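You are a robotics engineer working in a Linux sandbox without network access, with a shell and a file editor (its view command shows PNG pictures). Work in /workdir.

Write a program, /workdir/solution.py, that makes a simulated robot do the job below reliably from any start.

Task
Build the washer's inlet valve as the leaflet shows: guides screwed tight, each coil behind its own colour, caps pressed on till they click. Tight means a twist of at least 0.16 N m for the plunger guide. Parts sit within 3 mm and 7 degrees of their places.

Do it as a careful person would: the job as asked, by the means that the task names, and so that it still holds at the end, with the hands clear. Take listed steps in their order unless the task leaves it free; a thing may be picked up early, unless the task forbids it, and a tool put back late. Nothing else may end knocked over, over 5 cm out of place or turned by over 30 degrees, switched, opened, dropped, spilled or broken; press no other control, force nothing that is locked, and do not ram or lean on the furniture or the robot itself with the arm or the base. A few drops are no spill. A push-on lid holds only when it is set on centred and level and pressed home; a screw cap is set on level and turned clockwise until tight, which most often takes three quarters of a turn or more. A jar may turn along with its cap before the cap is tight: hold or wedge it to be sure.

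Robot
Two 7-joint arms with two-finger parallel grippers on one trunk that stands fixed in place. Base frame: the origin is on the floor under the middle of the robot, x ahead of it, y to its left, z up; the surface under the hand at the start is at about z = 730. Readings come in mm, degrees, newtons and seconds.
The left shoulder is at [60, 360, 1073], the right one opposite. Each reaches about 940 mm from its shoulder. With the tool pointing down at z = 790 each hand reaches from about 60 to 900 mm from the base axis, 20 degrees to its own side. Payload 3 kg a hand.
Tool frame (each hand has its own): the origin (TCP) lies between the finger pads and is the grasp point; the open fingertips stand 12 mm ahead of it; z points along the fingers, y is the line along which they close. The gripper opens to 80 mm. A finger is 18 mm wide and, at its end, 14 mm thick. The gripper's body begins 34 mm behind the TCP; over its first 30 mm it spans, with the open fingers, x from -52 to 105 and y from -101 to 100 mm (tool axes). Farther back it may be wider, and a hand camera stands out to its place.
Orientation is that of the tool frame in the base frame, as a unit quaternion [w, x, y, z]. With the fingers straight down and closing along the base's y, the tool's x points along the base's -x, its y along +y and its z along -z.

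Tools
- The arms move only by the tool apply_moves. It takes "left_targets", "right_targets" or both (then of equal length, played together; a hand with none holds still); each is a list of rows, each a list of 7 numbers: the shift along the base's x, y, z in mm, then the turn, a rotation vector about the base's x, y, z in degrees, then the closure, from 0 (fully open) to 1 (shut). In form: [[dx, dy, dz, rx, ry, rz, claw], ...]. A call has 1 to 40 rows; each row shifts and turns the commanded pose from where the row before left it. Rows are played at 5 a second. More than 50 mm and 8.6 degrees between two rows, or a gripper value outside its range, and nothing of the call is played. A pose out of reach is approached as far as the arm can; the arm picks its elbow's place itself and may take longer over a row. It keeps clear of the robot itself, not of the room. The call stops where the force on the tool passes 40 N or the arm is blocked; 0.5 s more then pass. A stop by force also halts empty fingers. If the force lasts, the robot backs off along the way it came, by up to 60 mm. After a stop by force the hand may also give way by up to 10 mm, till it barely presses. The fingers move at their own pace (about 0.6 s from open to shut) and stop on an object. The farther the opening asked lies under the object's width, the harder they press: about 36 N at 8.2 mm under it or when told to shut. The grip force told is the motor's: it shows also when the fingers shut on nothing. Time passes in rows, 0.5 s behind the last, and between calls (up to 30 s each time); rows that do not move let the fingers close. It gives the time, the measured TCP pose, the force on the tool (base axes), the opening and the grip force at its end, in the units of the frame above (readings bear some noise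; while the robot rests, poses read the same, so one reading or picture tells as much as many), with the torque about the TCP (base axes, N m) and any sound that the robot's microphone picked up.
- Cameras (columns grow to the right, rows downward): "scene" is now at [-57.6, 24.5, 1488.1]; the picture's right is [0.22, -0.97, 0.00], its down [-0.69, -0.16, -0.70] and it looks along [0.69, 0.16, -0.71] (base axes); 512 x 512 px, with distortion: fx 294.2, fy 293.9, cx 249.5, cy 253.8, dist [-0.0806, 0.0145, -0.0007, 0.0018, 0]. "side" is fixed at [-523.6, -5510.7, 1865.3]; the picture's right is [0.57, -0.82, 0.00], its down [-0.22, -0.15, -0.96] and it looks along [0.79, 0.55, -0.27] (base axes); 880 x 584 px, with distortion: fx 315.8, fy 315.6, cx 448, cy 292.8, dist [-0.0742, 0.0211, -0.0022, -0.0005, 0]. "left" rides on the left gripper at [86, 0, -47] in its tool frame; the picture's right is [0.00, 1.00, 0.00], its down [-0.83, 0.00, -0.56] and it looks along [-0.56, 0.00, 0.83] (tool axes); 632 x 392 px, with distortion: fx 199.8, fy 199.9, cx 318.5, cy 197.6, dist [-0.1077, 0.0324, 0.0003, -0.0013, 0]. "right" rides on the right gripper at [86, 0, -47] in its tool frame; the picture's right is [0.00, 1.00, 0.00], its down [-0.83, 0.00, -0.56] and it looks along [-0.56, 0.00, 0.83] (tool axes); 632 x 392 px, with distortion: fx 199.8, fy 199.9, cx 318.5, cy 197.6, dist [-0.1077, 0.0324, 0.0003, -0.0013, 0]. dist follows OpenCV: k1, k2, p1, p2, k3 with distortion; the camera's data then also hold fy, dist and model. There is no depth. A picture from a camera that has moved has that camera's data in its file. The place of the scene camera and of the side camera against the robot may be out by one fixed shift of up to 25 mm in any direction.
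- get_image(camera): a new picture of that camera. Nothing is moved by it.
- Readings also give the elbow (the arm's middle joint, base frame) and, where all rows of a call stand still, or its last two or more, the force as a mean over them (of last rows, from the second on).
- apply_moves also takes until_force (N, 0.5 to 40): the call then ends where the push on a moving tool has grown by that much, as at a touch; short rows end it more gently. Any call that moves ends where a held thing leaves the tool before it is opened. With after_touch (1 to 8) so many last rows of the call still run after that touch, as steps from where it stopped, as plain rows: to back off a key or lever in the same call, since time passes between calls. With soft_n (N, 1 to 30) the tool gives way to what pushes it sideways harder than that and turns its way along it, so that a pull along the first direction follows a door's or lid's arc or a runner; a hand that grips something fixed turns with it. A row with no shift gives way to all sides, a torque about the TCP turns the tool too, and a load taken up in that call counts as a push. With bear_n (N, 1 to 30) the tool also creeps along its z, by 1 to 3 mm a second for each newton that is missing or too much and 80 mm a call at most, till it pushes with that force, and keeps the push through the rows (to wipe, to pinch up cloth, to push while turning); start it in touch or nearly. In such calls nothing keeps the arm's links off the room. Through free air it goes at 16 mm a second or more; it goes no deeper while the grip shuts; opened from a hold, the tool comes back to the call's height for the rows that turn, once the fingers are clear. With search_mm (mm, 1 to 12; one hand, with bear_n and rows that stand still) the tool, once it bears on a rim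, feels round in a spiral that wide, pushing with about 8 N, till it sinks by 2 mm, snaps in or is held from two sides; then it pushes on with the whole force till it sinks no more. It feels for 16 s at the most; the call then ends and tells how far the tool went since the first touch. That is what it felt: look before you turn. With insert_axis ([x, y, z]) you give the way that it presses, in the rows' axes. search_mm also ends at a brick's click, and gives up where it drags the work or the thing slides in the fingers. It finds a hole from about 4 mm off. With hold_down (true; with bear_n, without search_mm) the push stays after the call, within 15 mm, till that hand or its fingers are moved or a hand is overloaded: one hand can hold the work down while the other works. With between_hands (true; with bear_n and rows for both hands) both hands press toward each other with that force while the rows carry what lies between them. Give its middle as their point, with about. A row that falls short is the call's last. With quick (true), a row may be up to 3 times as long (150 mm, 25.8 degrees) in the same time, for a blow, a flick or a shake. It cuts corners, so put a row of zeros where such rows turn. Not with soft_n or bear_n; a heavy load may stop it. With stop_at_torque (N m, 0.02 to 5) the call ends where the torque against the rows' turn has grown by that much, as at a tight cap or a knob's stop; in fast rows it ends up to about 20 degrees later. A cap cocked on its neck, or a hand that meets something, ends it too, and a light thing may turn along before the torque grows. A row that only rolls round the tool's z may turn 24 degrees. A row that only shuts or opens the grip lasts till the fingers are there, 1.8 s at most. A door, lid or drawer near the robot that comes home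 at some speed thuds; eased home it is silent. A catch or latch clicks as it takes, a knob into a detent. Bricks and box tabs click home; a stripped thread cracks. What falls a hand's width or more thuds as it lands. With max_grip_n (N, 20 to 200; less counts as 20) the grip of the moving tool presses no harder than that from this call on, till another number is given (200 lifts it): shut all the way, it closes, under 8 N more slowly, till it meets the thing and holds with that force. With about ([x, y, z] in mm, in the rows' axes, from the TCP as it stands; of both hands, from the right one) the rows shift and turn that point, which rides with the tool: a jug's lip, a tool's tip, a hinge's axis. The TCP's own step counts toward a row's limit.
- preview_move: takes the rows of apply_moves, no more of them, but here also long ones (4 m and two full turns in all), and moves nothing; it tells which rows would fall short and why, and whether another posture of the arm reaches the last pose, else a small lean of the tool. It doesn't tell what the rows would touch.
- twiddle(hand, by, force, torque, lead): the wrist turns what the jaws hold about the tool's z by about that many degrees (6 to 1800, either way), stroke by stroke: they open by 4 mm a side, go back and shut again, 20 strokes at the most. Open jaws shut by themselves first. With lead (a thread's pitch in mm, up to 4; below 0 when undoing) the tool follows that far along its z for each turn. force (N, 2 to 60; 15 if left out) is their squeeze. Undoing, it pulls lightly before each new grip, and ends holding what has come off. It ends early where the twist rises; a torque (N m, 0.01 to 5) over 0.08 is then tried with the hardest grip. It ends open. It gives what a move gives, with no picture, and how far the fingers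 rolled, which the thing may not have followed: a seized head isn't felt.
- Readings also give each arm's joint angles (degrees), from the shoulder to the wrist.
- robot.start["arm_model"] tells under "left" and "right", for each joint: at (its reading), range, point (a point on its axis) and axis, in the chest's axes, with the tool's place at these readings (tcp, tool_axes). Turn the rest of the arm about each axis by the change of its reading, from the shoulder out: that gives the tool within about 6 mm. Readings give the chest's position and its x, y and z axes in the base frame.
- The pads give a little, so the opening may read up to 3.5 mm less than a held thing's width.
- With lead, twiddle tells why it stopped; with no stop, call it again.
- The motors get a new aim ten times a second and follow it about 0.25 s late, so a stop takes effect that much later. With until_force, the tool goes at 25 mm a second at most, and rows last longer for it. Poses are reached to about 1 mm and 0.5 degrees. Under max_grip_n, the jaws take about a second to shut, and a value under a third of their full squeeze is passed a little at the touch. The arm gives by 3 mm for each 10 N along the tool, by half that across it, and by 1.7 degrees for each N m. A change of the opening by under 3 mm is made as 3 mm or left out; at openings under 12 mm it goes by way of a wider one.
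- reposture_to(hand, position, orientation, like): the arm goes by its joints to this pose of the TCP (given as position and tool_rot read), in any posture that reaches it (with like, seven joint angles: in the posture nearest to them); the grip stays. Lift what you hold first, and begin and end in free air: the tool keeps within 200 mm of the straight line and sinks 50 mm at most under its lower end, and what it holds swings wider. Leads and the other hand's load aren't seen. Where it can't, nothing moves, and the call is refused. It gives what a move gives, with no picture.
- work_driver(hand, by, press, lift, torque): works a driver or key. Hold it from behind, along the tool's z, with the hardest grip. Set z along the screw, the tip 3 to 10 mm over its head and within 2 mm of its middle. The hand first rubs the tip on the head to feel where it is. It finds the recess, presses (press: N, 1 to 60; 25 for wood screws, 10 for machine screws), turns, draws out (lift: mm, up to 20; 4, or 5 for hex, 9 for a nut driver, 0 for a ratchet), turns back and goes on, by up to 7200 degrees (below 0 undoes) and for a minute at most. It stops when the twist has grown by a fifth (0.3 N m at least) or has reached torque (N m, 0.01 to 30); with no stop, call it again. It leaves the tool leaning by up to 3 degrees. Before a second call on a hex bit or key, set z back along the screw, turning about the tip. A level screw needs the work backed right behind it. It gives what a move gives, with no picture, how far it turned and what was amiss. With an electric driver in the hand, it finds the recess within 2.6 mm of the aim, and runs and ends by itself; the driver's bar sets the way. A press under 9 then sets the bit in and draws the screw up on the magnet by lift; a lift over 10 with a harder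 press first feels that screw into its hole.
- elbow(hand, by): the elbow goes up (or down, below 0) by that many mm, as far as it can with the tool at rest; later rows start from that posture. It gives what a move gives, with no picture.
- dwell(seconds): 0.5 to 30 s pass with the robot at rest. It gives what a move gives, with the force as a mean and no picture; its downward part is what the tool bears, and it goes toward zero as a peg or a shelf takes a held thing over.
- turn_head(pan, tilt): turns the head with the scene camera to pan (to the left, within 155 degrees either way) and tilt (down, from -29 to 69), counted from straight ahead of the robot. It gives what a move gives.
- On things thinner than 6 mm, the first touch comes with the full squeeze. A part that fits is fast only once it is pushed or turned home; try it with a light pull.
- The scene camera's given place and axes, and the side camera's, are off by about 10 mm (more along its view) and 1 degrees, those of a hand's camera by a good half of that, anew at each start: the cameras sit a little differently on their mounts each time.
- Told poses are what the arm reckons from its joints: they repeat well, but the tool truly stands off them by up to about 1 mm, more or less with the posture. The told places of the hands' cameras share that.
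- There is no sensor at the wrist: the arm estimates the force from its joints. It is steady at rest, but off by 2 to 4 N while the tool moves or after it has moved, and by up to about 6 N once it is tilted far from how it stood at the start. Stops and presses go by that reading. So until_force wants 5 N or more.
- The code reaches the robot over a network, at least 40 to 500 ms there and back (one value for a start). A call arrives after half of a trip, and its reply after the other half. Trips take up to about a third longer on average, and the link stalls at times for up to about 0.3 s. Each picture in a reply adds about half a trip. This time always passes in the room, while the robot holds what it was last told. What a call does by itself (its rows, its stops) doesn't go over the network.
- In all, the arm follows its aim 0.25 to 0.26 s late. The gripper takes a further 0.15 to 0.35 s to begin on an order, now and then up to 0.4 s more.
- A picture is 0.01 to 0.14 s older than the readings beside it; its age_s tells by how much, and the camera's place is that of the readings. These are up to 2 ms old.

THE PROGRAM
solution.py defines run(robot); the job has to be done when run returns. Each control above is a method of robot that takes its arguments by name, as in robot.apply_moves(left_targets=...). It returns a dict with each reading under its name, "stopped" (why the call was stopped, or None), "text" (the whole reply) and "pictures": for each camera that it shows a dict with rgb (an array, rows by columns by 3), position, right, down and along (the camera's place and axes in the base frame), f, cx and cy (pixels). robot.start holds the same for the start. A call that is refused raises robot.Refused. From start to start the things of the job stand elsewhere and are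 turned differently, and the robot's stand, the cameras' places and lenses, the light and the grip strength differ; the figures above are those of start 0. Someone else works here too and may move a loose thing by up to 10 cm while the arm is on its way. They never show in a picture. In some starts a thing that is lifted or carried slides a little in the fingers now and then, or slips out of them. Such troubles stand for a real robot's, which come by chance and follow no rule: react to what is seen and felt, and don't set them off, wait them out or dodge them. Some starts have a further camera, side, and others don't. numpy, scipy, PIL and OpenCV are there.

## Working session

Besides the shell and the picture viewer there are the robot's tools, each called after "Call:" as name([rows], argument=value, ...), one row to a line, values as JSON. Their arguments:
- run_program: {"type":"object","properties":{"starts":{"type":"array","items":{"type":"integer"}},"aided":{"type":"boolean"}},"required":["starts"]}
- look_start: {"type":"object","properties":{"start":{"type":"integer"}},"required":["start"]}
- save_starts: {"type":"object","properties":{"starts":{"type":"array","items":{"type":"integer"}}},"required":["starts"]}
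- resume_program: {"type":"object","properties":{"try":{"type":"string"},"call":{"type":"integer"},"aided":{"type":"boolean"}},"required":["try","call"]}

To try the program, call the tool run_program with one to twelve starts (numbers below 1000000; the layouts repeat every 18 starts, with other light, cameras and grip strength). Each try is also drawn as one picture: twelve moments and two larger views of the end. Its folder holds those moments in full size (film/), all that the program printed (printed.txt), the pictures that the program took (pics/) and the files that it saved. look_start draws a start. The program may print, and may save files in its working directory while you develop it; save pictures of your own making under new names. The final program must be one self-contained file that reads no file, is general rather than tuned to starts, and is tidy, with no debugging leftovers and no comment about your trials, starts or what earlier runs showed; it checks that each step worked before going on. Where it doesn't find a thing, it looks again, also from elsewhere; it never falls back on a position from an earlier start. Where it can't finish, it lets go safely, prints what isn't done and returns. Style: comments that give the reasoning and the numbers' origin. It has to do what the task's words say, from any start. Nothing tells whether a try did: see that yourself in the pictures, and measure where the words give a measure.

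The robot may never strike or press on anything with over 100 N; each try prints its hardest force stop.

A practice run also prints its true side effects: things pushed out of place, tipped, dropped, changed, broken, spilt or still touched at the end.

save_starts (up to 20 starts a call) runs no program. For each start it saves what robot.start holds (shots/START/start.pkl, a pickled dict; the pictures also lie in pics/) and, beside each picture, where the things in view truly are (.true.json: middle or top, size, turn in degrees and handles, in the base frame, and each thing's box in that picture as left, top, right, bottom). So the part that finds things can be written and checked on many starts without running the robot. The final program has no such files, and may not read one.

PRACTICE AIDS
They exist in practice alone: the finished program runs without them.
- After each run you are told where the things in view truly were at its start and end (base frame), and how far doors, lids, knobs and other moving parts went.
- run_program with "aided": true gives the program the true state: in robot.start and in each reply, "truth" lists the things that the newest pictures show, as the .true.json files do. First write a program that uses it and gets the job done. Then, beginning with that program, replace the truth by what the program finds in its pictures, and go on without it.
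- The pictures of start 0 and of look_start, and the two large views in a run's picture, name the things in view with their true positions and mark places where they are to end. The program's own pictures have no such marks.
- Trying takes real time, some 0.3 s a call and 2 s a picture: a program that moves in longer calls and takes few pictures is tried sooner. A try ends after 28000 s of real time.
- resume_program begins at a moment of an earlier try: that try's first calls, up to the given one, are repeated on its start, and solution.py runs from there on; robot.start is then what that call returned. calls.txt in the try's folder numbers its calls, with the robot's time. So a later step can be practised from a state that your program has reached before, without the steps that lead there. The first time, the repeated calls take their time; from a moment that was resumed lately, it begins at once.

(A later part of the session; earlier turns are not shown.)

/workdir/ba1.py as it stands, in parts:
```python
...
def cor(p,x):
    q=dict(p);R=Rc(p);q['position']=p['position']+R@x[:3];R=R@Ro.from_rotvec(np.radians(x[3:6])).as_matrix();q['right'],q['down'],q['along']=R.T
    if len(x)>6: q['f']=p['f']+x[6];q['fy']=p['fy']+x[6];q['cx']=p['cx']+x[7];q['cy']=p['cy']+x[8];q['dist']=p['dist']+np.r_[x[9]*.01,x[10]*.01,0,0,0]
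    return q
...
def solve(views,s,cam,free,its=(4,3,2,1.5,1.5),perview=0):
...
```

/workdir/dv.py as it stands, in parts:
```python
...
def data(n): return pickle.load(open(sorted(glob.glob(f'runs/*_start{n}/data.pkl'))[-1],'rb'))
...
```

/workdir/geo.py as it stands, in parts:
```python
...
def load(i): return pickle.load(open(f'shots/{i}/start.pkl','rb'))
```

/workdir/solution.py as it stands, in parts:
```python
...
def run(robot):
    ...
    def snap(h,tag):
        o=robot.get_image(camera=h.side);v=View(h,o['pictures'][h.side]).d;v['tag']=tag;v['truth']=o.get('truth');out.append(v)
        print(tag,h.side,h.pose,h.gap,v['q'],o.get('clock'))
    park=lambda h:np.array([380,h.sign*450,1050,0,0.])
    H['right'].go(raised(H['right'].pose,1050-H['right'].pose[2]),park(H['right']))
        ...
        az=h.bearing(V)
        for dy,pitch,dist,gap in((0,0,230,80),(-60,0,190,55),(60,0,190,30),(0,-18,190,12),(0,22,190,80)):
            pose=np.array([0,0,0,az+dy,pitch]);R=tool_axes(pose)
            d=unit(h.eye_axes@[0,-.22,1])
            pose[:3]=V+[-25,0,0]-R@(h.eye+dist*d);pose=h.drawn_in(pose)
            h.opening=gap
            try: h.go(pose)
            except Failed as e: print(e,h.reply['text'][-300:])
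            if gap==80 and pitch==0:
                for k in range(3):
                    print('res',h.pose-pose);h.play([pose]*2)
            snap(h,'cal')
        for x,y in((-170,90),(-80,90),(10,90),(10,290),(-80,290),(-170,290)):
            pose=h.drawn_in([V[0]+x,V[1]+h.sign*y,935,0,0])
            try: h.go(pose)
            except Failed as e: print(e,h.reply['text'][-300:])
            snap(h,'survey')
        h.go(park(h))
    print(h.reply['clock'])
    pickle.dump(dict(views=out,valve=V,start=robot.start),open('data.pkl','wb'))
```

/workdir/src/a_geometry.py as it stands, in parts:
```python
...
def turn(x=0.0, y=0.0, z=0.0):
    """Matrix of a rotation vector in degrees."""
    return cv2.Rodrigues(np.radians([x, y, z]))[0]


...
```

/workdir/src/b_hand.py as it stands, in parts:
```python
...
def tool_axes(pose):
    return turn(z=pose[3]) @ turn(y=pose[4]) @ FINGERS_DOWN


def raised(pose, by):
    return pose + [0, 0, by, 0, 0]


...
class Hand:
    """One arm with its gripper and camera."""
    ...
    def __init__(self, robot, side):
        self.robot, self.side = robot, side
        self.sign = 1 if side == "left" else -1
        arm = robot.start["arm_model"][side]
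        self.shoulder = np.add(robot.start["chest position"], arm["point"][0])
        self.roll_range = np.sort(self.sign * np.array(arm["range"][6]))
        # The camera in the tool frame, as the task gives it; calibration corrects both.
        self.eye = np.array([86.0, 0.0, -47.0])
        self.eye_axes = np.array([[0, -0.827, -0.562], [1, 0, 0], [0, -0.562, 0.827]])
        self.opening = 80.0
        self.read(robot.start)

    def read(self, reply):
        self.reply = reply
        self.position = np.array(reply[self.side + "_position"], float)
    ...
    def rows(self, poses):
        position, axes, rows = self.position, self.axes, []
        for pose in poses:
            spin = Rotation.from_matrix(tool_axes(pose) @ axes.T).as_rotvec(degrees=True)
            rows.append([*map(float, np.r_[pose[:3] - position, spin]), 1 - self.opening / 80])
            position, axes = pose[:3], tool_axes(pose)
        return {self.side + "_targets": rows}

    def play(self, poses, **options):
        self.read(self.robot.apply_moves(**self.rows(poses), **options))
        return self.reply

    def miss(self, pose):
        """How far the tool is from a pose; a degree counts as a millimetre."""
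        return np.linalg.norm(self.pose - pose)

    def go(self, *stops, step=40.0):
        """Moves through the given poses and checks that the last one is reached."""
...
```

View /workdir/tmp/a.png

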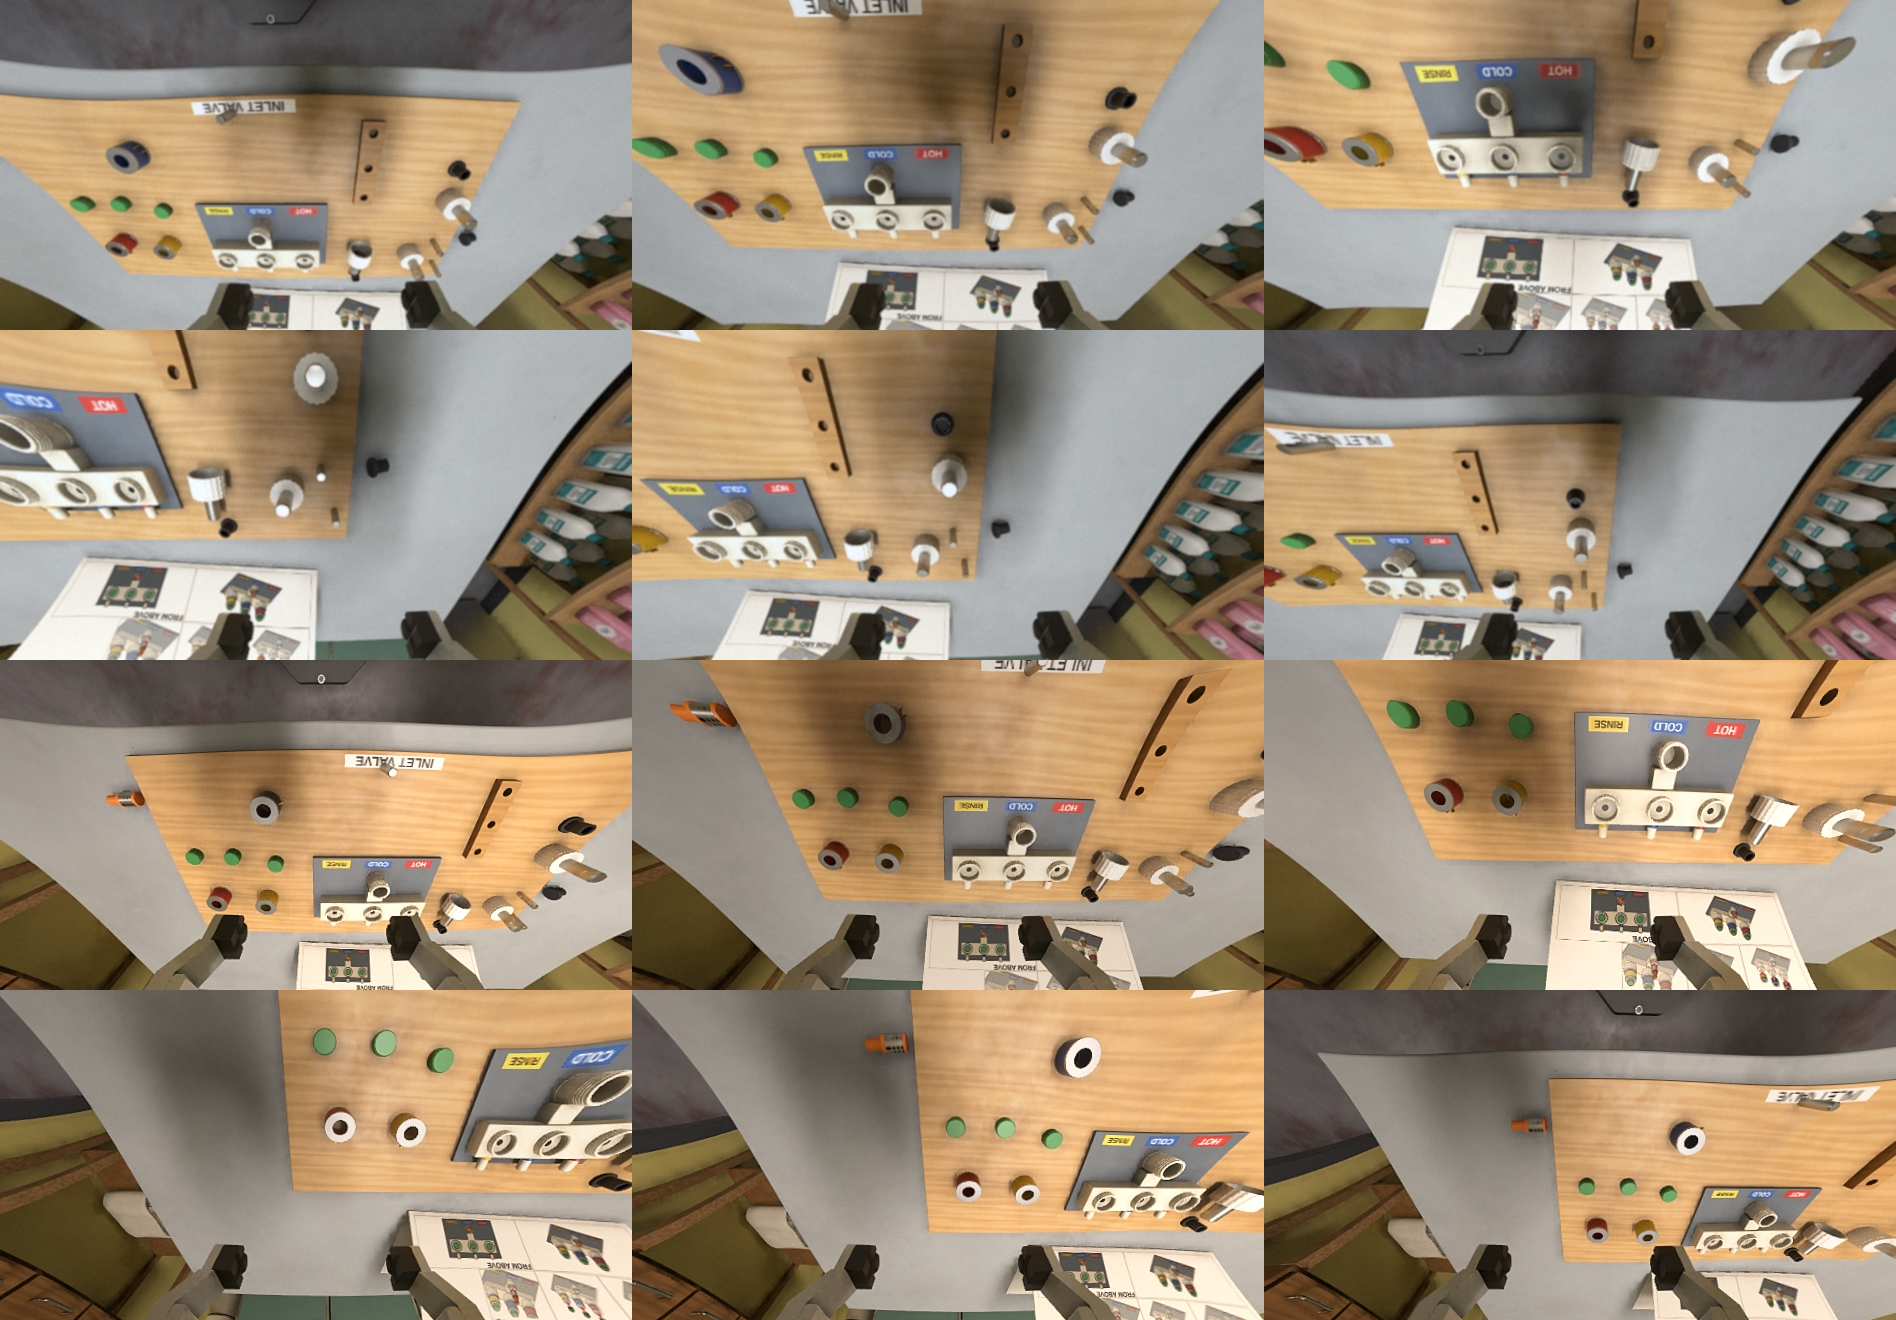

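```bash
cd /workdir && cp body.py tmp/body_collect.py && cat > body.py <<'E'
import pickle,time
np.set_printoptions(precision=2,suppress=True,linewidth=200)
def run(robot):
    H={s:Hand(robot,s) for s in('left','right')}
    out=[]
    H['left'].go(np.array([380,450,1050,0,0.]))
    h=H['right'];P=np.array([660,-20,830,0,0.]);h.go(raised(P,100),P)
    def snap(tag,d):
        o=robot.get_image(camera=h.side);out.append(dict(side=h.side,pic=o['pictures'][h.side],position=h.position,axes=h.axes,gap=h.gap,pose=h.pose,tag=tag,d=d,q=h.reply[h.side+'_joint angles']))
    def mv(tag,*ds):
        h.read(robot.apply_moves(right_targets=[[*d,0,0,0,0] for d in ds]+[[0]*7]));snap(tag,np.sum(ds,0))
    snap('start',np.zeros(3))
    for k in range(4): mv('zero',[0,0,0])
    for k in range(4): mv('y+1',[0,1,0])
    for k in range(4): mv('x-.4',[-.4,0,0])
    for k in range(4): mv('updown',[0,0,40],[0,0,-40])
    for k in range(3): mv('sideback',[0,40,20],[0,-40,-20])
    for k in range(3): mv('y-.3',[0,-.3,0])
    for k in range(3):
        h.read(robot.dwell(seconds=1));snap('dwell',np.zeros(3))
    for k in range(4): mv('z-3',[0,0,-3])
    pickle.dump(dict(views=out),open('exp.pkl','wb'))
E
cat src/a_geometry.py src/b_hand.py body.py > solution.py
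```

```text
(no output)
```

Call:
run_program(starts=[8], aided=true)

```text
start 8: the program ran to its end; ended at 41 s after 61 calls; force stops 0; side effects: none; picture: runs/013_start8/film.png
truly, at the start (base frame, mm): diaphragm middle [585.0, 332.0, 741.0], turned -63.0 degrees; plunger middle [453.0, 329.0, 735.0], turned 3.0 degrees; red coil middle [618.0, -283.0, 753.0], turned -84.0 degrees; diaphragm middle [723.0, 190.0, 751.0], turned 61.0 degrees; plunger middle [739.0, 149.0, 758.0], turned 74.0 degrees; blue coil middle [443.0, -207.0, 753.0], turned -29.0 degrees; diaphragm middle [461.0, -25.0, 751.0], turned -162.0 degrees; plunger middle [703.0, 131.0, 758.0], turned -96.0 degrees; yellow coil middle [638.0, -200.0, 753.0], turned -90.0 degrees; inlet filter middle [413.0, -53.0, 762.0], turned 60.0 degrees; plunger guide middle [641.0, 175.0, 760.0], turned 17.0 degrees; coil cap middle [541.0, -191.0, 746.0], turned 13.0 degrees; plunger guide middle [655.0, 230.0, 771.0], turned -90.0 degrees; coil cap middle [545.0, -242.0, 746.0], turned -90.0 degrees; plunger guide middle [540.0, 265.0, 771.0], turned -90.0 degrees; coil cap middle [545.0, -304.0, 746.0], turned -90.0 degrees
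truly, at the end (base frame, mm): diaphragm middle [585.0, 332.0, 741.0], turned -63.0 degrees; plunger middle [453.0, 329.0, 735.0], turned 3.0 degrees; red coil middle [618.0, -283.0, 753.0], turned -84.0 degrees; diaphragm middle [723.0, 190.0, 751.0], turned 61.0 degrees; plunger middle [739.0, 149.0, 758.0], turned 74.0 degrees; blue coil middle [443.0, -207.0, 753.0], turned -29.0 degrees; diaphragm middle [461.0, -25.0, 751.0], turned -162.0 degrees; plunger middle [703.0, 131.0, 758.0], turned -96.0 degrees; yellow coil middle [638.0, -200.0, 753.0], turned -90.0 degrees; inlet filter middle [413.0, -53.0, 762.0], turned 60.0 degrees; plunger guide middle [641.0, 175.0, 760.0], turned 17.0 degrees; coil cap middle [541.0, -191.0, 746.0], turned 13.0 degrees; plunger guide middle [655.0, 230.0, 771.0], turned -90.0 degrees; coil cap middle [545.0, -242.0, 746.0], turned -90.0 degrees; plunger guide middle [540.0, 265.0, 771.0], turned -90.0 degrees; coil cap middle [545.0, -304.0, 746.0], turned -90.0 degrees
```

```bash
cd /workdir && cat > tmp/noise.py <<'E'
import sys;sys.path.insert(0,'.')
from ba1 import *
import glob
s,cam,_=pickle.load(open('tmp/ba1.pkl','rb'))
d=pickle.load(open(glob.glob('runs/013*/exp.pkl')[0],'rb'))['views']
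p0=d[0]['pic'];acc=np.zeros(3);x=np.array(cam,float);base=None
import io,contextlib
for v in d:
    p=dict(v['pic']);
    for k in('position','right','down','along'): p[k]=p0[k]
    with contextlib.redirect_stdout(io.StringIO()):
        acc=acc+v['d']
        p['position']=p0['position']+acc
        _,x,_,_=solve([p],s,x,[],(3,2,1.5,1.5))
    q=cor(p,x);R=Rc(q)
    if base is None: base=q['position'],R,x.copy()
    # tcp from camera pose
    Rt=R@base[1].T;tcp=q['position']+Rt@(d[0]['position']-base[0])-d[0]['position']
    print(f"{v['tag']:9}",'cmd',acc,'read-cmd',v['position']-d[0]['position']-acc,'seen-cmd',tcp-acc,'rot read',np.degrees(Ro.from_matrix(v['axes']@d[0]['axes'].T).as_rotvec()),'seen',np.degrees(Ro.from_matrix(Rt).as_rotvec()))
E
python3 tmp/noise.py
```

```text
start     cmd [0. 0. 0.] read-cmd [0. 0. 0.] seen-cmd [ 0.  0. -0.] rot read [0. 0. 0.] seen [-0.  0.  0.]
zero      cmd [0. 0. 0.] read-cmd [ 0.  -0.1  0.2] seen-cmd [-0.05 -0.04  0.21] rot read [0. 0. 0.] seen [-0.03  0.02 -0.03]
zero      cmd [0. 0. 0.] read-cmd [ 0.  -0.1  0.1] seen-cmd [-0.07 -0.06  0.16] rot read [0. 0. 0.] seen [-0.01  0.01 -0.01]
zero      cmd [0. 0. 0.] read-cmd [ 0.  -0.1  0.1] seen-cmd [-0.07 -0.04  0.16] rot read [0. 0. 0.] seen [-0.03  0.02 -0.03]
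zero      cmd [0. 0. 0.] read-cmd [ 0.  -0.1  0.1] seen-cmd [-0.06 -0.04  0.16] rot read [0. 0. 0.] seen [-0.01  0.03 -0.01]
y+1       cmd [0. 1. 0.] read-cmd [ 0.  -0.1  0.2] seen-cmd [-0.16 -0.03  0.07] rot read [0. 0. 0.] seen [-0.03  0.02 -0.04]
y+1       cmd [0. 2. 0.] read-cmd [-0.1 -0.2  0.1] seen-cmd [-0.22 -0.08  0.09] rot read [0. 0. 0.] seen [-0.03  0.01 -0.06]
y+1       cmd [0. 3. 0.] read-cmd [-0.2 -0.2  0.1] seen-cmd [-0.23 -0.07  0.01] rot read [0. 0. 0.] seen [-0.05  0.03 -0.05]
y+1       cmd [0. 4. 0.] read-cmd [-0.1 -0.1  0.2] seen-cmd [-0.31 -0.06 -0.02] rot read [0. 0. 0.] seen [-0.02  0.01 -0.03]
x-.4      cmd [-0.4  4.   0. ] read-cmd [ 0.3 -0.1  0.2] seen-cmd [ 0.14 -0.08  0.07] rot read [0. 0. 0.] seen [-0.02  0.02 -0.03]
x-.4      cmd [-0.8  4.   0. ] read-cmd [ 0.7 -0.1  0.2] seen-cmd [ 0.52 -0.1   0.01] rot read [0. 0. 0.] seen [-0.01  0.02 -0.03]
x-.4      cmd [-1.2  4.   0. ] read-cmd [ 0.1 -0.1  0.1] seen-cmd [-0.11 -0.04  0.1 ] rot read [0. 0. 0.] seen [-0.02  0.02 -0.02]
x-.4      cmd [-1.6  4.   0. ] read-cmd [ 0.5 -0.2  0. ] seen-cmd [ 0.3 -0.1  0. ] rot read [0. 0. 0.] seen [-0.03  0.04 -0.04]
updown    cmd [-1.6  4.   0. ] read-cmd [0.5 0.2 0.6] seen-cmd [0.43 0.05 0.67] rot read [ 0.11  0.   -0.  ] seen [-0.01 -0.02 -0.02]
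updown    cmd [-1.6  4.   0. ] read-cmd [-0.3 -0.4  0.5] seen-cmd [-0.3  -0.17  0.54] rot read [0. 0. 0.] seen [-0.04  0.01 -0.05]
updown    cmd [-1.6  4.   0. ] read-cmd [-0.3 -0.2  0.5] seen-cmd [-0.2  -0.11  0.43] rot read [0. 0. 0.] seen [-0.02  0.01 -0.03]
updown    cmd [-1.6  4.   0. ] read-cmd [0.2 0.1 0.7] seen-cmd [0.33 0.12 0.72] rot read [ 0.11  0.   -0.  ] seen [-0.01 -0.01 -0.03]
sideback  cmd [-1.6  4.   0. ] read-cmd [-0.   0.3  0.8] seen-cmd [0.37 0.01 0.79] rot read [ 0.   -0.23 -0.34] seen [-0.11 -0.14 -0.37]
sideback  cmd [-1.6  4.   0. ] read-cmd [-0.1  0.2  0.1] seen-cmd [-0.    0.43  0.16] rot read [ 0.   -0.23 -0.46] seen [-0.09 -0.15 -0.36]
sideback  cmd [-1.6  4.   0. ] read-cmd [ 0.3 -0.3  0.3] seen-cmd [-0.01  0.01  0.23] rot read [ 0.   -0.23 -0.46] seen [-0.09 -0.13 -0.39]
y-.3      cmd [-1.6  3.7  0. ] read-cmd [0.1 0.4 0.5] seen-cmd [0.01 0.36 0.28] rot read [ 0.   -0.23 -0.46] seen [-0.11 -0.12 -0.38]
y-.3      cmd [-1.6  3.4  0. ] read-cmd [-0.  -0.5  0.3] seen-cmd [ 0.06 -0.37  0.32] rot read [ 0.   -0.23 -0.46] seen [-0.11 -0.13 -0.39]
y-.3      cmd [-1.6  3.1  0. ] read-cmd [-0.1 -0.1  0.3] seen-cmd [ 0.04 -0.01  0.24] rot read [ 0.   -0.23 -0.34] seen [-0.13 -0.12 -0.39]
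dwell     cmd [-1.6  3.1  0. ] read-cmd [-0.1 -0.1  0.3] seen-cmd [ 0.02 -0.05  0.25] rot read [ 0.   -0.23 -0.34] seen [-0.13 -0.12 -0.4 ]
dwell     cmd [-1.6  3.1  0. ] read-cmd [-0.1 -0.1  0.3] seen-cmd [ 0.02 -0.03  0.27] rot read [ 0.   -0.23 -0.34] seen [-0.12 -0.13 -0.39]
dwell     cmd [-1.6  3.1  0. ] read-cmd [-0.1 -0.1  0.3] seen-cmd [ 0.03 -0.03  0.25] rot read [ 0.   -0.23 -0.34] seen [-0.12 -0.13 -0.39]
z-3       cmd [-1.6  3.1 -3. ] read-cmd [-0.1  0.1  0.5] seen-cmd [-0.04  0.03  0.4 ] rot read [-0.11 -0.23 -0.34] seen [-0.14 -0.11 -0.35]
z-3       cmd [-1.6  3.1 -6. ] read-cmd [-0.2 -0.   0.4] seen-cmd [-0.06  0.05  0.35] rot read [-0.11 -0.23 -0.34] seen [-0.12 -0.1  -0.35]
z-3       cmd [-1.6  3.1 -9. ] read-cmd [-0.1 -0.   0.1] seen-cmd [-0.03  0.02 -0.03] rot read [-0.11 -0.23 -0.34] seen [-0.1   0.01 -0.39]
z-3       cmd [ -1.6   3.1 -12. ] read-cmd [-0.   0.1  0.2] seen-cmd [-0.04  0.1   0.08] rot read [-0.11 -0.23 -0.34] seen [-0.11 -0.02 -0.39]
```

```bash
cd /workdir && python3 - <<'E'
s=open('src/b_hand.py').read()
s=s.replace('''        self.read(robot.start)

''','''        self.read(robot.start)
        self.aim = self.position, self.axes

''')
s=s.replace('''        position, axes, rows = self.position, self.axes, []
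''','''        (position, axes), rows = self.aim, []
''')
s=s.replace('''        self.read(self.robot.apply_moves(**self.rows(poses), **options))
        return self.reply
''','''        """Rows add to the last commanded pose, around which the arm settles within 0.5 mm.

        So the reading only slowly corrects the aim, unless the arm has clearly ended elsewhere.
        """
        self.read(self.robot.apply_moves(**self.rows(poses), **options))
        trust = 1.0 if self.reply["stopped"] or self.miss(poses[-1]) > 1.5 else 0.3
        aim = poses[-1] + trust * (self.pose - poses[-1])
        slip = Rotation.from_matrix(self.axes @ tool_axes(poses[-1]).T).as_rotvec(degrees=True)
        self.aim = aim[:3], turn(*trust * slip) @ tool_axes(poses[-1])
        return self.reply
''')
open('src/b_hand.py','w').write(s)
b=open('tmp/body_collect.py').read()
b=b.replace("        print(tag,h.side,h.pose,h.gap,v['q'],o.get('clock'))\n","        v['want']=pose;res.append(h.pose-pose)\n").replace("out=[];","out=[];res=[];")
b=b.replace('''            if gap==80 and pitch==0:
                for k in range(3):
                    print('res',h.pose-pose);h.play([pose]*2)
''','').replace("print(h.reply['clock'])","print(np.mean(res,0),np.std(res,0))")
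open('body.py','w').write(b);open('tmp/body_collect.py','w').write(b)
E
cat src/a_geometry.py src/b_hand.py body.py > solution.py
```

```text
(no output)
```

Call:
run_program(starts=[21,22,23,24,25,26,27,28], aided=true)

```text
start 21: the program ran to its end; ended at 54 s after 47 calls; force stops 0; side effects: none; picture: runs/014_start21/film.png
truly, at the start (base frame, mm): diaphragm middle [691.0, 293.0, 751.0], turned -133.0 degrees; plunger middle [532.0, -62.0, 758.0], turned -131.0 degrees; red coil middle [683.0, -285.0, 753.0], turned -90.0 degrees; diaphragm middle [522.0, -10.0, 751.0], turned -61.0 degrees; plunger middle [780.0, 12.0, 758.0], turned -162.0 degrees; blue coil middle [513.0, -190.0, 753.0], turned -90.0 degrees; diaphragm middle [521.0, 288.0, 751.0], turned -87.0 degrees; plunger middle [764.0, -85.0, 758.0], turned 134.0 degrees; yellow coil middle [688.0, -200.0, 753.0], turned -90.0 degrees; inlet filter middle [474.0, -244.0, 762.0], turned 86.0 degrees; plunger guide middle [707.0, 141.0, 760.0], turned -78.0 degrees; coil cap middle [595.0, -180.0, 746.0], turned -90.0 degrees; plunger guide middle [705.0, 230.0, 771.0], turned -90.0 degrees; coil cap middle [595.0, -242.0, 746.0], turned -90.0 degrees; plunger guide middle [590.0, 265.0, 771.0], turned -90.0 degrees; coil cap middle [602.0, -292.0, 746.0], turned -80.0 degrees
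truly, at the end (base frame, mm): diaphragm middle [691.0, 293.0, 751.0], turned -133.0 degrees; plunger middle [532.0, -62.0, 758.0], turned -131.0 degrees; red coil middle [683.0, -285.0, 753.0], turned -90.0 degrees; diaphragm middle [522.0, -10.0, 751.0], turned -61.0 degrees; plunger middle [780.0, 12.0, 758.0], turned -162.0 degrees; blue coil middle [513.0, -190.0, 753.0], turned -90.0 degrees; diaphragm middle [521.0, 288.0, 751.0], turned -87.0 degrees; plunger middle [764.0, -85.0, 758.0], turned 134.0 degrees; yellow coil middle [688.0, -200.0, 753.0], turned -90.0 degrees; inlet filter middle [474.0, -244.0, 762.0], turned 86.0 degrees; plunger guide middle [707.0, 141.0, 760.0], turned -78.0 degrees; coil cap middle [595.0, -180.0, 746.0], turned -90.0 degrees; plunger guide middle [705.0, 230.0, 771.0], turned -90.0 degrees; coil cap middle [595.0, -242.0, 746.0], turned -90.0 degrees; plunger guide middle [590.0, 265.0, 771.0], turned -90.0 degrees; coil cap middle [602.0, -292.0, 746.0], turned -80.0 degrees
valve [690. -20. 770.]
[-0.02 -0.01  0.01 -0.05  0.02] [0.34 0.36 0.35 0.14 0.13]

start 22: the program ran to its end; ended at 68 s after 47 calls; force stops 0; side effects: none; picture: runs/014_start22/film.png
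truly, at the start (base frame, mm): diaphragm middle [511.0, 257.0, 751.0], turned 100.0 degrees; plunger middle [523.0, -11.0, 758.0], turned -147.0 degrees; red coil middle [732.0, -235.0, 753.0], turned -90.0 degrees; diaphragm middle [726.0, 370.0, 746.0], turned -127.0 degrees; plunger middle [797.0, 169.0, 758.0], turned 175.0 degrees; blue coil middle [562.0, -140.0, 753.0], turned -90.0 degrees; diaphragm middle [569.0, 102.0, 751.0], turned 5.0 degrees; plunger middle [625.0, 354.0, 758.0], turned 109.0 degrees; yellow coil middle [737.0, -150.0, 753.0], turned -90.0 degrees; inlet filter middle [523.0, -324.0, 740.0], turned 0.0 degrees; plunger guide middle [743.0, 208.0, 760.0], turned -153.0 degrees; coil cap middle [645.0, -130.0, 746.0], turned -90.0 degrees; plunger guide middle [755.0, 280.0, 771.0], turned -90.0 degrees; coil cap middle [642.0, -211.0, 746.0], turned -176.0 degrees; plunger guide middle [640.0, 315.0, 771.0], turned -90.0 degrees; coil cap middle [645.0, -254.0, 746.0], turned -90.0 degrees
truly, at the end (base frame, mm): diaphragm middle [511.0, 257.0, 751.0], turned 100.0 degrees; plunger middle [523.0, -11.0, 758.0], turned -147.0 degrees; red coil middle [732.0, -235.0, 753.0], turned -90.0 degrees; diaphragm middle [726.0, 370.0, 746.0], turned -127.0 degrees; plunger middle [797.0, 169.0, 758.0], turned 175.0 degrees; blue coil middle [562.0, -140.0, 753.0], turned -90.0 degrees; diaphragm middle [569.0, 102.0, 751.0], turned 5.0 degrees; plunger middle [625.0, 354.0, 758.0], turned 109.0 degrees; yellow coil middle [737.0, -150.0, 753.0], turned -90.0 degrees; inlet filter middle [523.0, -324.0, 740.0], turned 0.0 degrees; plunger guide middle [743.0, 208.0, 760.0], turned -153.0 degrees; coil cap middle [645.0, -130.0, 746.0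], turned -90.0 degrees; plunger guide middle [755.0, 280.0, 771.0], turned -90.0 degrees; coil cap middle [642.0, -211.0, 746.0], turned -176.0 degrees; plunger guide middle [640.0, 315.0, 771.0], turned -90.0 degrees; coil cap middle [645.0, -254.0, 746.0], turned -90.0 degrees
valve [740.  30. 770.]
[ 0.16  0.08 -0.07 -0.02 -0.  ] [0.52 0.45 0.43 0.19 0.18]

start 23: the program ran to its end; ended at 59 s after 47 calls; force stops 0; side effects: none; picture: runs/014_start23/film.png
truly, at the start (base frame, mm): diaphragm middle [512.0, 115.0, 751.0], turned -79.0 degrees; plunger middle [616.0, 1.0, 758.0], turned -60.0 degrees; red coil middle [732.0, -185.0, 753.0], turned -90.0 degrees; diaphragm middle [578.0, -38.0, 751.0], turned -165.0 degrees; plunger middle [755.0, 378.0, 758.0], turned -78.0 degrees; blue coil middle [562.0, -90.0, 753.0], turned -90.0 degrees; diaphragm middle [607.0, 183.0, 751.0], turned -105.0 degrees; plunger middle [623.0, 63.0, 758.0], turned 30.0 degrees; yellow coil middle [737.0, -100.0, 753.0], turned -90.0 degrees; inlet filter middle [591.0, 78.0, 762.0], turned 17.0 degrees; plunger guide middle [727.0, 275.0, 760.0], turned 155.0 degrees; coil cap middle [645.0, -80.0, 746.0], turned -90.0 degrees; plunger guide middle [755.0, 330.0, 771.0], turned -90.0 degrees; coil cap middle [645.0, -142.0, 746.0], turned -90.0 degrees; plunger guide middle [640.0, 365.0, 771.0], turned -90.0 degrees; coil cap middle [645.0, -204.0, 746.0], turned -90.0 degrees
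truly, at the end (base frame, mm): diaphragm middle [512.0, 115.0, 751.0], turned -79.0 degrees; plunger middle [616.0, 1.0, 758.0], turned -60.0 degrees; red coil middle [732.0, -185.0, 753.0], turned -90.0 degrees; diaphragm middle [578.0, -38.0, 751.0], turned -165.0 degrees; plunger middle [755.0, 378.0, 758.0], turned -78.0 degrees; blue coil middle [562.0, -90.0, 753.0], turned -90.0 degrees; diaphragm middle [607.0, 183.0, 751.0], turned -105.0 degrees; plunger middle [623.0, 63.0, 758.0], turned 30.0 degrees; yellow coil middle [737.0, -100.0, 753.0], turned -90.0 degrees; inlet filter middle [591.0, 78.0, 762.0], turned 17.0 degrees; plunger guide middle [727.0, 275.0, 760.0], turned 155.0 degrees; coil cap middle [645.0, -80.0, 746.0], turned -90.0 degrees; plunger guide middle [755.0, 330.0, 771.0], turned -90.0 degrees; coil cap middle [645.0, -142.0, 746.0], turned -90.0 degrees; plunger guide middle [640.0, 365.0, 771.0], turned -90.0 degrees; coil cap middle [645.0, -204.0, 746.0], turned -90.0 degrees
valve [740.  80. 770.]
[-0.18  0.08  0.01  0.02 -0.01] [0.4  0.38 0.56 0.11 0.13]

start 24: the program ran to its end; ended at 68 s after 47 calls; force stops 0; side effects: none; picture: runs/014_start24/film.png
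truly, at the start (base frame, mm): diaphragm middle [622.0, 74.0, 751.0], turned -77.0 degrees; plunger middle [639.0, 183.0, 758.0], turned -149.0 degrees; red coil middle [783.0, -135.0, 753.0], turned -90.0 degrees; diaphragm middle [537.0, 134.0, 741.0], turned -99.0 degrees; plunger middle [634.0, 111.0, 758.0], turned 8.0 degrees; blue coil middle [642.0, -58.0, 753.0], turned -134.0 degrees; diaphragm middle [656.0, 474.0, 741.0], turned 97.0 degrees; plunger middle [626.0, 405.0, 758.0], turned -122.0 degrees; yellow coil middle [788.0, -50.0, 753.0], turned -90.0 degrees; inlet filter middle [839.0, -136.0, 762.0], turned -74.0 degrees; plunger guide middle [790.0, 300.0, 771.0], turned -90.0 degrees; coil cap middle [695.0, -30.0, 746.0], turned -90.0 degrees; plunger guide middle [805.0, 380.0, 771.0], turned -90.0 degrees; coil cap middle [695.0, -92.0, 746.0], turned -90.0 degrees; plunger guide middle [690.0, 415.0, 771.0], turned -90.0 degrees; coil cap middle [695.0, -154.0, 746.0], turned -90.0 degrees
truly, at the end (base frame, mm): diaphragm middle [622.0, 74.0, 751.0], turned -77.0 degrees; plunger middle [639.0, 183.0, 758.0], turned -149.0 degrees; red coil middle [783.0, -135.0, 753.0], turned -90.0 degrees; diaphragm middle [537.0, 134.0, 741.0], turned -99.0 degrees; plunger middle [634.0, 111.0, 758.0], turned 8.0 degrees; blue coil middle [642.0, -58.0, 753.0], turned -134.0 degrees; diaphragm middle [656.0, 474.0, 741.0], turned 97.0 degrees; plunger middle [626.0, 405.0, 758.0], turned -122.0 degrees; yellow coil middle [788.0, -50.0, 753.0], turned -90.0 degrees; inlet filter middle [839.0, -136.0, 762.0], turned -74.0 degrees; plunger guide middle [790.0, 300.0, 771.0], turned -90.0 degrees; coil cap middle [695.0, -30.0, 746.0], turned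 -90.0 degrees; plunger guide middle [805.0, 380.0, 771.0], turned -90.0 degrees; coil cap middle [695.0, -92.0, 746.0], turned -90.0 degrees; plunger guide middle [690.0, 415.0, 771.0], turned -90.0 degrees; coil cap middle [695.0, -154.0, 746.0], turned -90.0 degrees
valve [790. 130. 770.]
[-0.11 -0.18 -0.01 -0.02  0.01] [0.49 0.48 0.56 0.17 0.14]

start 25: the program ran to its end; ended at 60 s after 47 calls; force stops 0; side effects: none; picture: runs/014_start25/film.png
truly, at the start (base frame, mm): diaphragm middle [336.0, -133.0, 741.0], turned -79.0 degrees; plunger middle [396.0, -161.0, 758.0], turned 41.0 degrees; red coil middle [582.0, -335.0, 753.0], turned -90.0 degrees; diaphragm middle [508.0, 66.0, 751.0], turned 86.0 degrees; plunger middle [557.0, 189.0, 758.0], turned 107.0 degrees; blue coil middle [412.0, -240.0, 753.0], turned -90.0 degrees; diaphragm middle [355.0, 63.0, 751.0], turned -13.0 degrees; plunger middle [363.0, 239.0, 758.0], turned 154.0 degrees; yellow coil middle [587.0, -250.0, 753.0], turned -90.0 degrees; inlet filter middle [352.0, -289.0, 762.0], turned 59.0 degrees; plunger guide middle [590.0, 100.0, 771.0], turned -90.0 degrees; coil cap middle [495.0, -230.0, 746.0], turned -90.0 degrees; plunger guide middle [605.0, 180.0, 771.0], turned -90.0 degrees; coil cap middle [495.0, -292.0, 746.0], turned -90.0 degrees; plunger guide middle [479.0, 193.0, 760.0], turned -17.0 degrees; coil cap middle [479.0, -350.0, 746.0], turned 50.0 degrees
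truly, at the end (base frame, mm): diaphragm middle [336.0, -133.0, 741.0], turned -79.0 degrees; plunger middle [396.0, -161.0, 758.0], turned 41.0 degrees; red coil middle [582.0, -335.0, 753.0], turned -90.0 degrees; diaphragm middle [508.0, 66.0, 751.0], turned 86.0 degrees; plunger middle [557.0, 189.0, 758.0], turned 107.0 degrees; blue coil middle [412.0, -240.0, 753.0], turned -90.0 degrees; diaphragm middle [355.0, 63.0, 751.0], turned -13.0 degrees; plunger middle [363.0, 239.0, 758.0], turned 154.0 degrees; yellow coil middle [587.0, -250.0, 753.0], turned -90.0 degrees; inlet filter middle [352.0, -289.0, 762.0], turned 59.0 degrees; plunger guide middle [590.0, 100.0, 771.0], turned -90.0 degrees; coil cap middle [495.0, -230.0, 746.0], turned -90.0 degrees; plunger guide middle [605.0, 180.0, 771.0], turned -90.0 degrees; coil cap middle [495.0, -292.0, 746.0], turned -90.0 degrees; plunger guide middle [479.0, 193.0, 760.0], turned -17.0 degrees; coil cap middle [479.0, -350.0, 746.0], turned 50.0 degrees
valve [590. -70. 770.]
[ 0.04  0.04 -0.04  0.04 -0.02] [0.38 0.36 0.31 0.18 0.17]

start 26: the program ran to its end; ended at 63 s after 47 calls; force stops 0; side effects: none; picture: runs/014_start26/film.png
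truly, at the start (base frame, mm): diaphragm middle [585.0, 332.0, 741.0], turned -63.0 degrees; plunger middle [453.0, 329.0, 735.0], turned 3.0 degrees; red coil middle [618.0, -283.0, 753.0], turned -84.0 degrees; diaphragm middle [723.0, 190.0, 751.0], turned 61.0 degrees; plunger middle [739.0, 149.0, 758.0], turned 74.0 degrees; blue coil middle [443.0, -207.0, 753.0], turned -29.0 degrees; diaphragm middle [461.0, -25.0, 751.0], turned -162.0 degrees; plunger middle [703.0, 131.0, 758.0], turned -96.0 degrees; yellow coil middle [638.0, -200.0, 753.0], turned -90.0 degrees; inlet filter middle [413.0, -53.0, 762.0], turned 60.0 degrees; plunger guide middle [641.0, 175.0, 760.0], turned 17.0 degrees; coil cap middle [541.0, -191.0, 746.0], turned 13.0 degrees; plunger guide middle [655.0, 230.0, 771.0], turned -90.0 degrees; coil cap middle [545.0, -242.0, 746.0], turned -90.0 degrees; plunger guide middle [540.0, 265.0, 771.0], turned -90.0 degrees; coil cap middle [545.0, -304.0, 746.0], turned -90.0 degrees
truly, at the end (base frame, mm): diaphragm middle [585.0, 332.0, 741.0], turned -63.0 degrees; plunger middle [453.0, 329.0, 735.0], turned 3.0 degrees; red coil middle [618.0, -283.0, 753.0], turned -84.0 degrees; diaphragm middle [723.0, 190.0, 751.0], turned 61.0 degrees; plunger middle [739.0, 149.0, 758.0], turned 74.0 degrees; blue coil middle [443.0, -207.0, 753.0], turned -29.0 degrees; diaphragm middle [461.0, -25.0, 751.0], turned -162.0 degrees; plunger middle [703.0, 131.0, 758.0], turned -96.0 degrees; yellow coil middle [638.0, -200.0, 753.0], turned -90.0 degrees; inlet filter middle [413.0, -53.0, 762.0], turned 60.0 degrees; plunger guide middle [641.0, 175.0, 760.0], turned 17.0 degrees; coil cap middle [541.0, -191.0, 746.0], turned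 13.0 degrees; plunger guide middle [655.0, 230.0, 771.0], turned -90.0 degrees; coil cap middle [545.0, -242.0, 746.0], turned -90.0 degrees; plunger guide middle [540.0, 265.0, 771.0], turned -90.0 degrees; coil cap middle [545.0, -304.0, 746.0], turned -90.0 degrees
valve [640. -20. 770.]
[-0.23 -0.14 -0.13  0.   -0.01] [0.33 0.48 0.3  0.24 0.16]

start 27: the program ran to its end; ended at 65 s after 47 calls; force stops 0; side effects: none; picture: runs/014_start27/film.png
truly, at the start (base frame, mm): diaphragm middle [709.0, 82.0, 751.0], turned -124.0 degrees; plunger middle [478.0, -61.0, 758.0], turned -51.0 degrees; red coil middle [632.0, -335.0, 753.0], turned -90.0 degrees; diaphragm middle [454.0, 233.0, 751.0], turned 82.0 degrees; plunger middle [685.0, 241.0, 758.0], turned -172.0 degrees; blue coil middle [462.0, -240.0, 753.0], turned -90.0 degrees; diaphragm middle [726.0, 163.0, 751.0], turned 120.0 degrees; plunger middle [760.0, -21.0, 735.0], turned -92.0 degrees; yellow coil middle [637.0, -250.0, 753.0], turned -90.0 degrees; inlet filter middle [454.0, -429.0, 740.0], turned 6.0 degrees; plunger guide middle [640.0, 100.0, 771.0], turned -90.0 degrees; coil cap middle [545.0, -230.0, 746.0], turned -90.0 degrees; plunger guide middle [631.0, 166.0, 760.0], turned 125.0 degrees; coil cap middle [545.0, -292.0, 746.0], turned -90.0 degrees; plunger guide middle [540.0, 215.0, 771.0], turned -90.0 degrees; coil cap middle [535.0, -358.0, 746.0], turned -157.0 degrees
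truly, at the end (base frame, mm): diaphragm middle [709.0, 82.0, 751.0], turned -124.0 degrees; plunger middle [478.0, -61.0, 758.0], turned -51.0 degrees; red coil middle [632.0, -335.0, 753.0], turned -90.0 degrees; diaphragm middle [454.0, 233.0, 751.0], turned 82.0 degrees; plunger middle [685.0, 241.0, 758.0], turned -172.0 degrees; blue coil middle [462.0, -240.0, 753.0], turned -90.0 degrees; diaphragm middle [726.0, 163.0, 751.0], turned 120.0 degrees; plunger middle [760.0, -21.0, 735.0], turned -92.0 degrees; yellow coil middle [637.0, -250.0, 753.0], turned -90.0 degrees; inlet filter middle [454.0, -429.0, 740.0], turned 6.0 degrees; plunger guide middle [640.0, 100.0, 771.0], turned -90.0 degrees; coil cap middle [545.0, -230.0, 746.0], turned -90.0 degrees; plunger guide middle [631.0, 166.0, 760.0], turned 125.0 degrees; coil cap middle [545.0, -292.0, 746.0], turned -90.0 degrees; plunger guide middle [540.0, 215.0, 771.0], turned -90.0 degrees; coil cap middle [535.0, -358.0, 746.0], turned -157.0 degrees
valve [640. -70. 770.]
[ 0.06 -0.05  0.03  0.01  0.02] [0.4  0.3  0.48 0.15 0.15]

start 28: the program ran to its end; ended at 62 s after 47 calls; force stops 0; side effects: none; picture: runs/014_start28/film.png
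truly, at the start (base frame, mm): diaphragm middle [553.0, 146.0, 751.0], turned 139.0 degrees; plunger middle [470.0, 7.0, 758.0], turned 129.0 degrees; red coil middle [682.0, -185.0, 753.0], turned -90.0 degrees; diaphragm middle [758.0, 401.0, 751.0], turned -8.0 degrees; plunger middle [644.0, 424.0, 748.0], turned 57.0 degrees; blue coil middle [490.0, -93.0, 753.0], turned 83.0 degrees; diaphragm middle [543.0, 88.0, 751.0], turned 135.0 degrees; plunger middle [816.0, 7.0, 735.0], turned 58.0 degrees; yellow coil middle [687.0, -100.0, 753.0], turned -90.0 degrees; inlet filter middle [693.0, -228.0, 762.0], turned -99.0 degrees; plunger guide middle [690.0, 250.0, 771.0], turned -90.0 degrees; coil cap middle [591.0, -66.0, 746.0], turned -104.0 degrees; plunger guide middle [705.0, 330.0, 771.0], turned -90.0 degrees; coil cap middle [595.0, -142.0, 746.0], turned -90.0 degrees; plunger guide middle [590.0, 365.0, 771.0], turned -90.0 degrees; coil cap middle [595.0, -204.0, 746.0], turned -90.0 degrees
truly, at the end (base frame, mm): diaphragm middle [553.0, 146.0, 751.0], turned 139.0 degrees; plunger middle [470.0, 7.0, 758.0], turned 129.0 degrees; red coil middle [682.0, -185.0, 753.0], turned -90.0 degrees; diaphragm middle [758.0, 401.0, 751.0], turned -8.0 degrees; plunger middle [644.0, 424.0, 748.0], turned 57.0 degrees; blue coil middle [490.0, -93.0, 753.0], turned 83.0 degrees; diaphragm middle [543.0, 88.0, 751.0], turned 135.0 degrees; plunger middle [816.0, 7.0, 735.0], turned 58.0 degrees; yellow coil middle [687.0, -100.0, 753.0], turned -90.0 degrees; inlet filter middle [693.0, -228.0, 762.0], turned -99.0 degrees; plunger guide middle [690.0, 250.0, 771.0], turned -90.0 degrees; coil cap middle [591.0, -66.0, 746.0], turned -104.0 degrees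; plunger guide middle [705.0, 330.0, 771.0], turned -90.0 degrees; coil cap middle [595.0, -142.0, 746.0], turned -90.0 degrees; plunger guide middle [590.0, 365.0, 771.0], turned -90.0 degrees; coil cap middle [595.0, -204.0, 746.0], turned -90.0 degrees
valve [690.  80. 770.]
[ 0.03 -0.09  0.    0.04 -0.01] [0.39 0.45 0.6  0.19 0.11]
```

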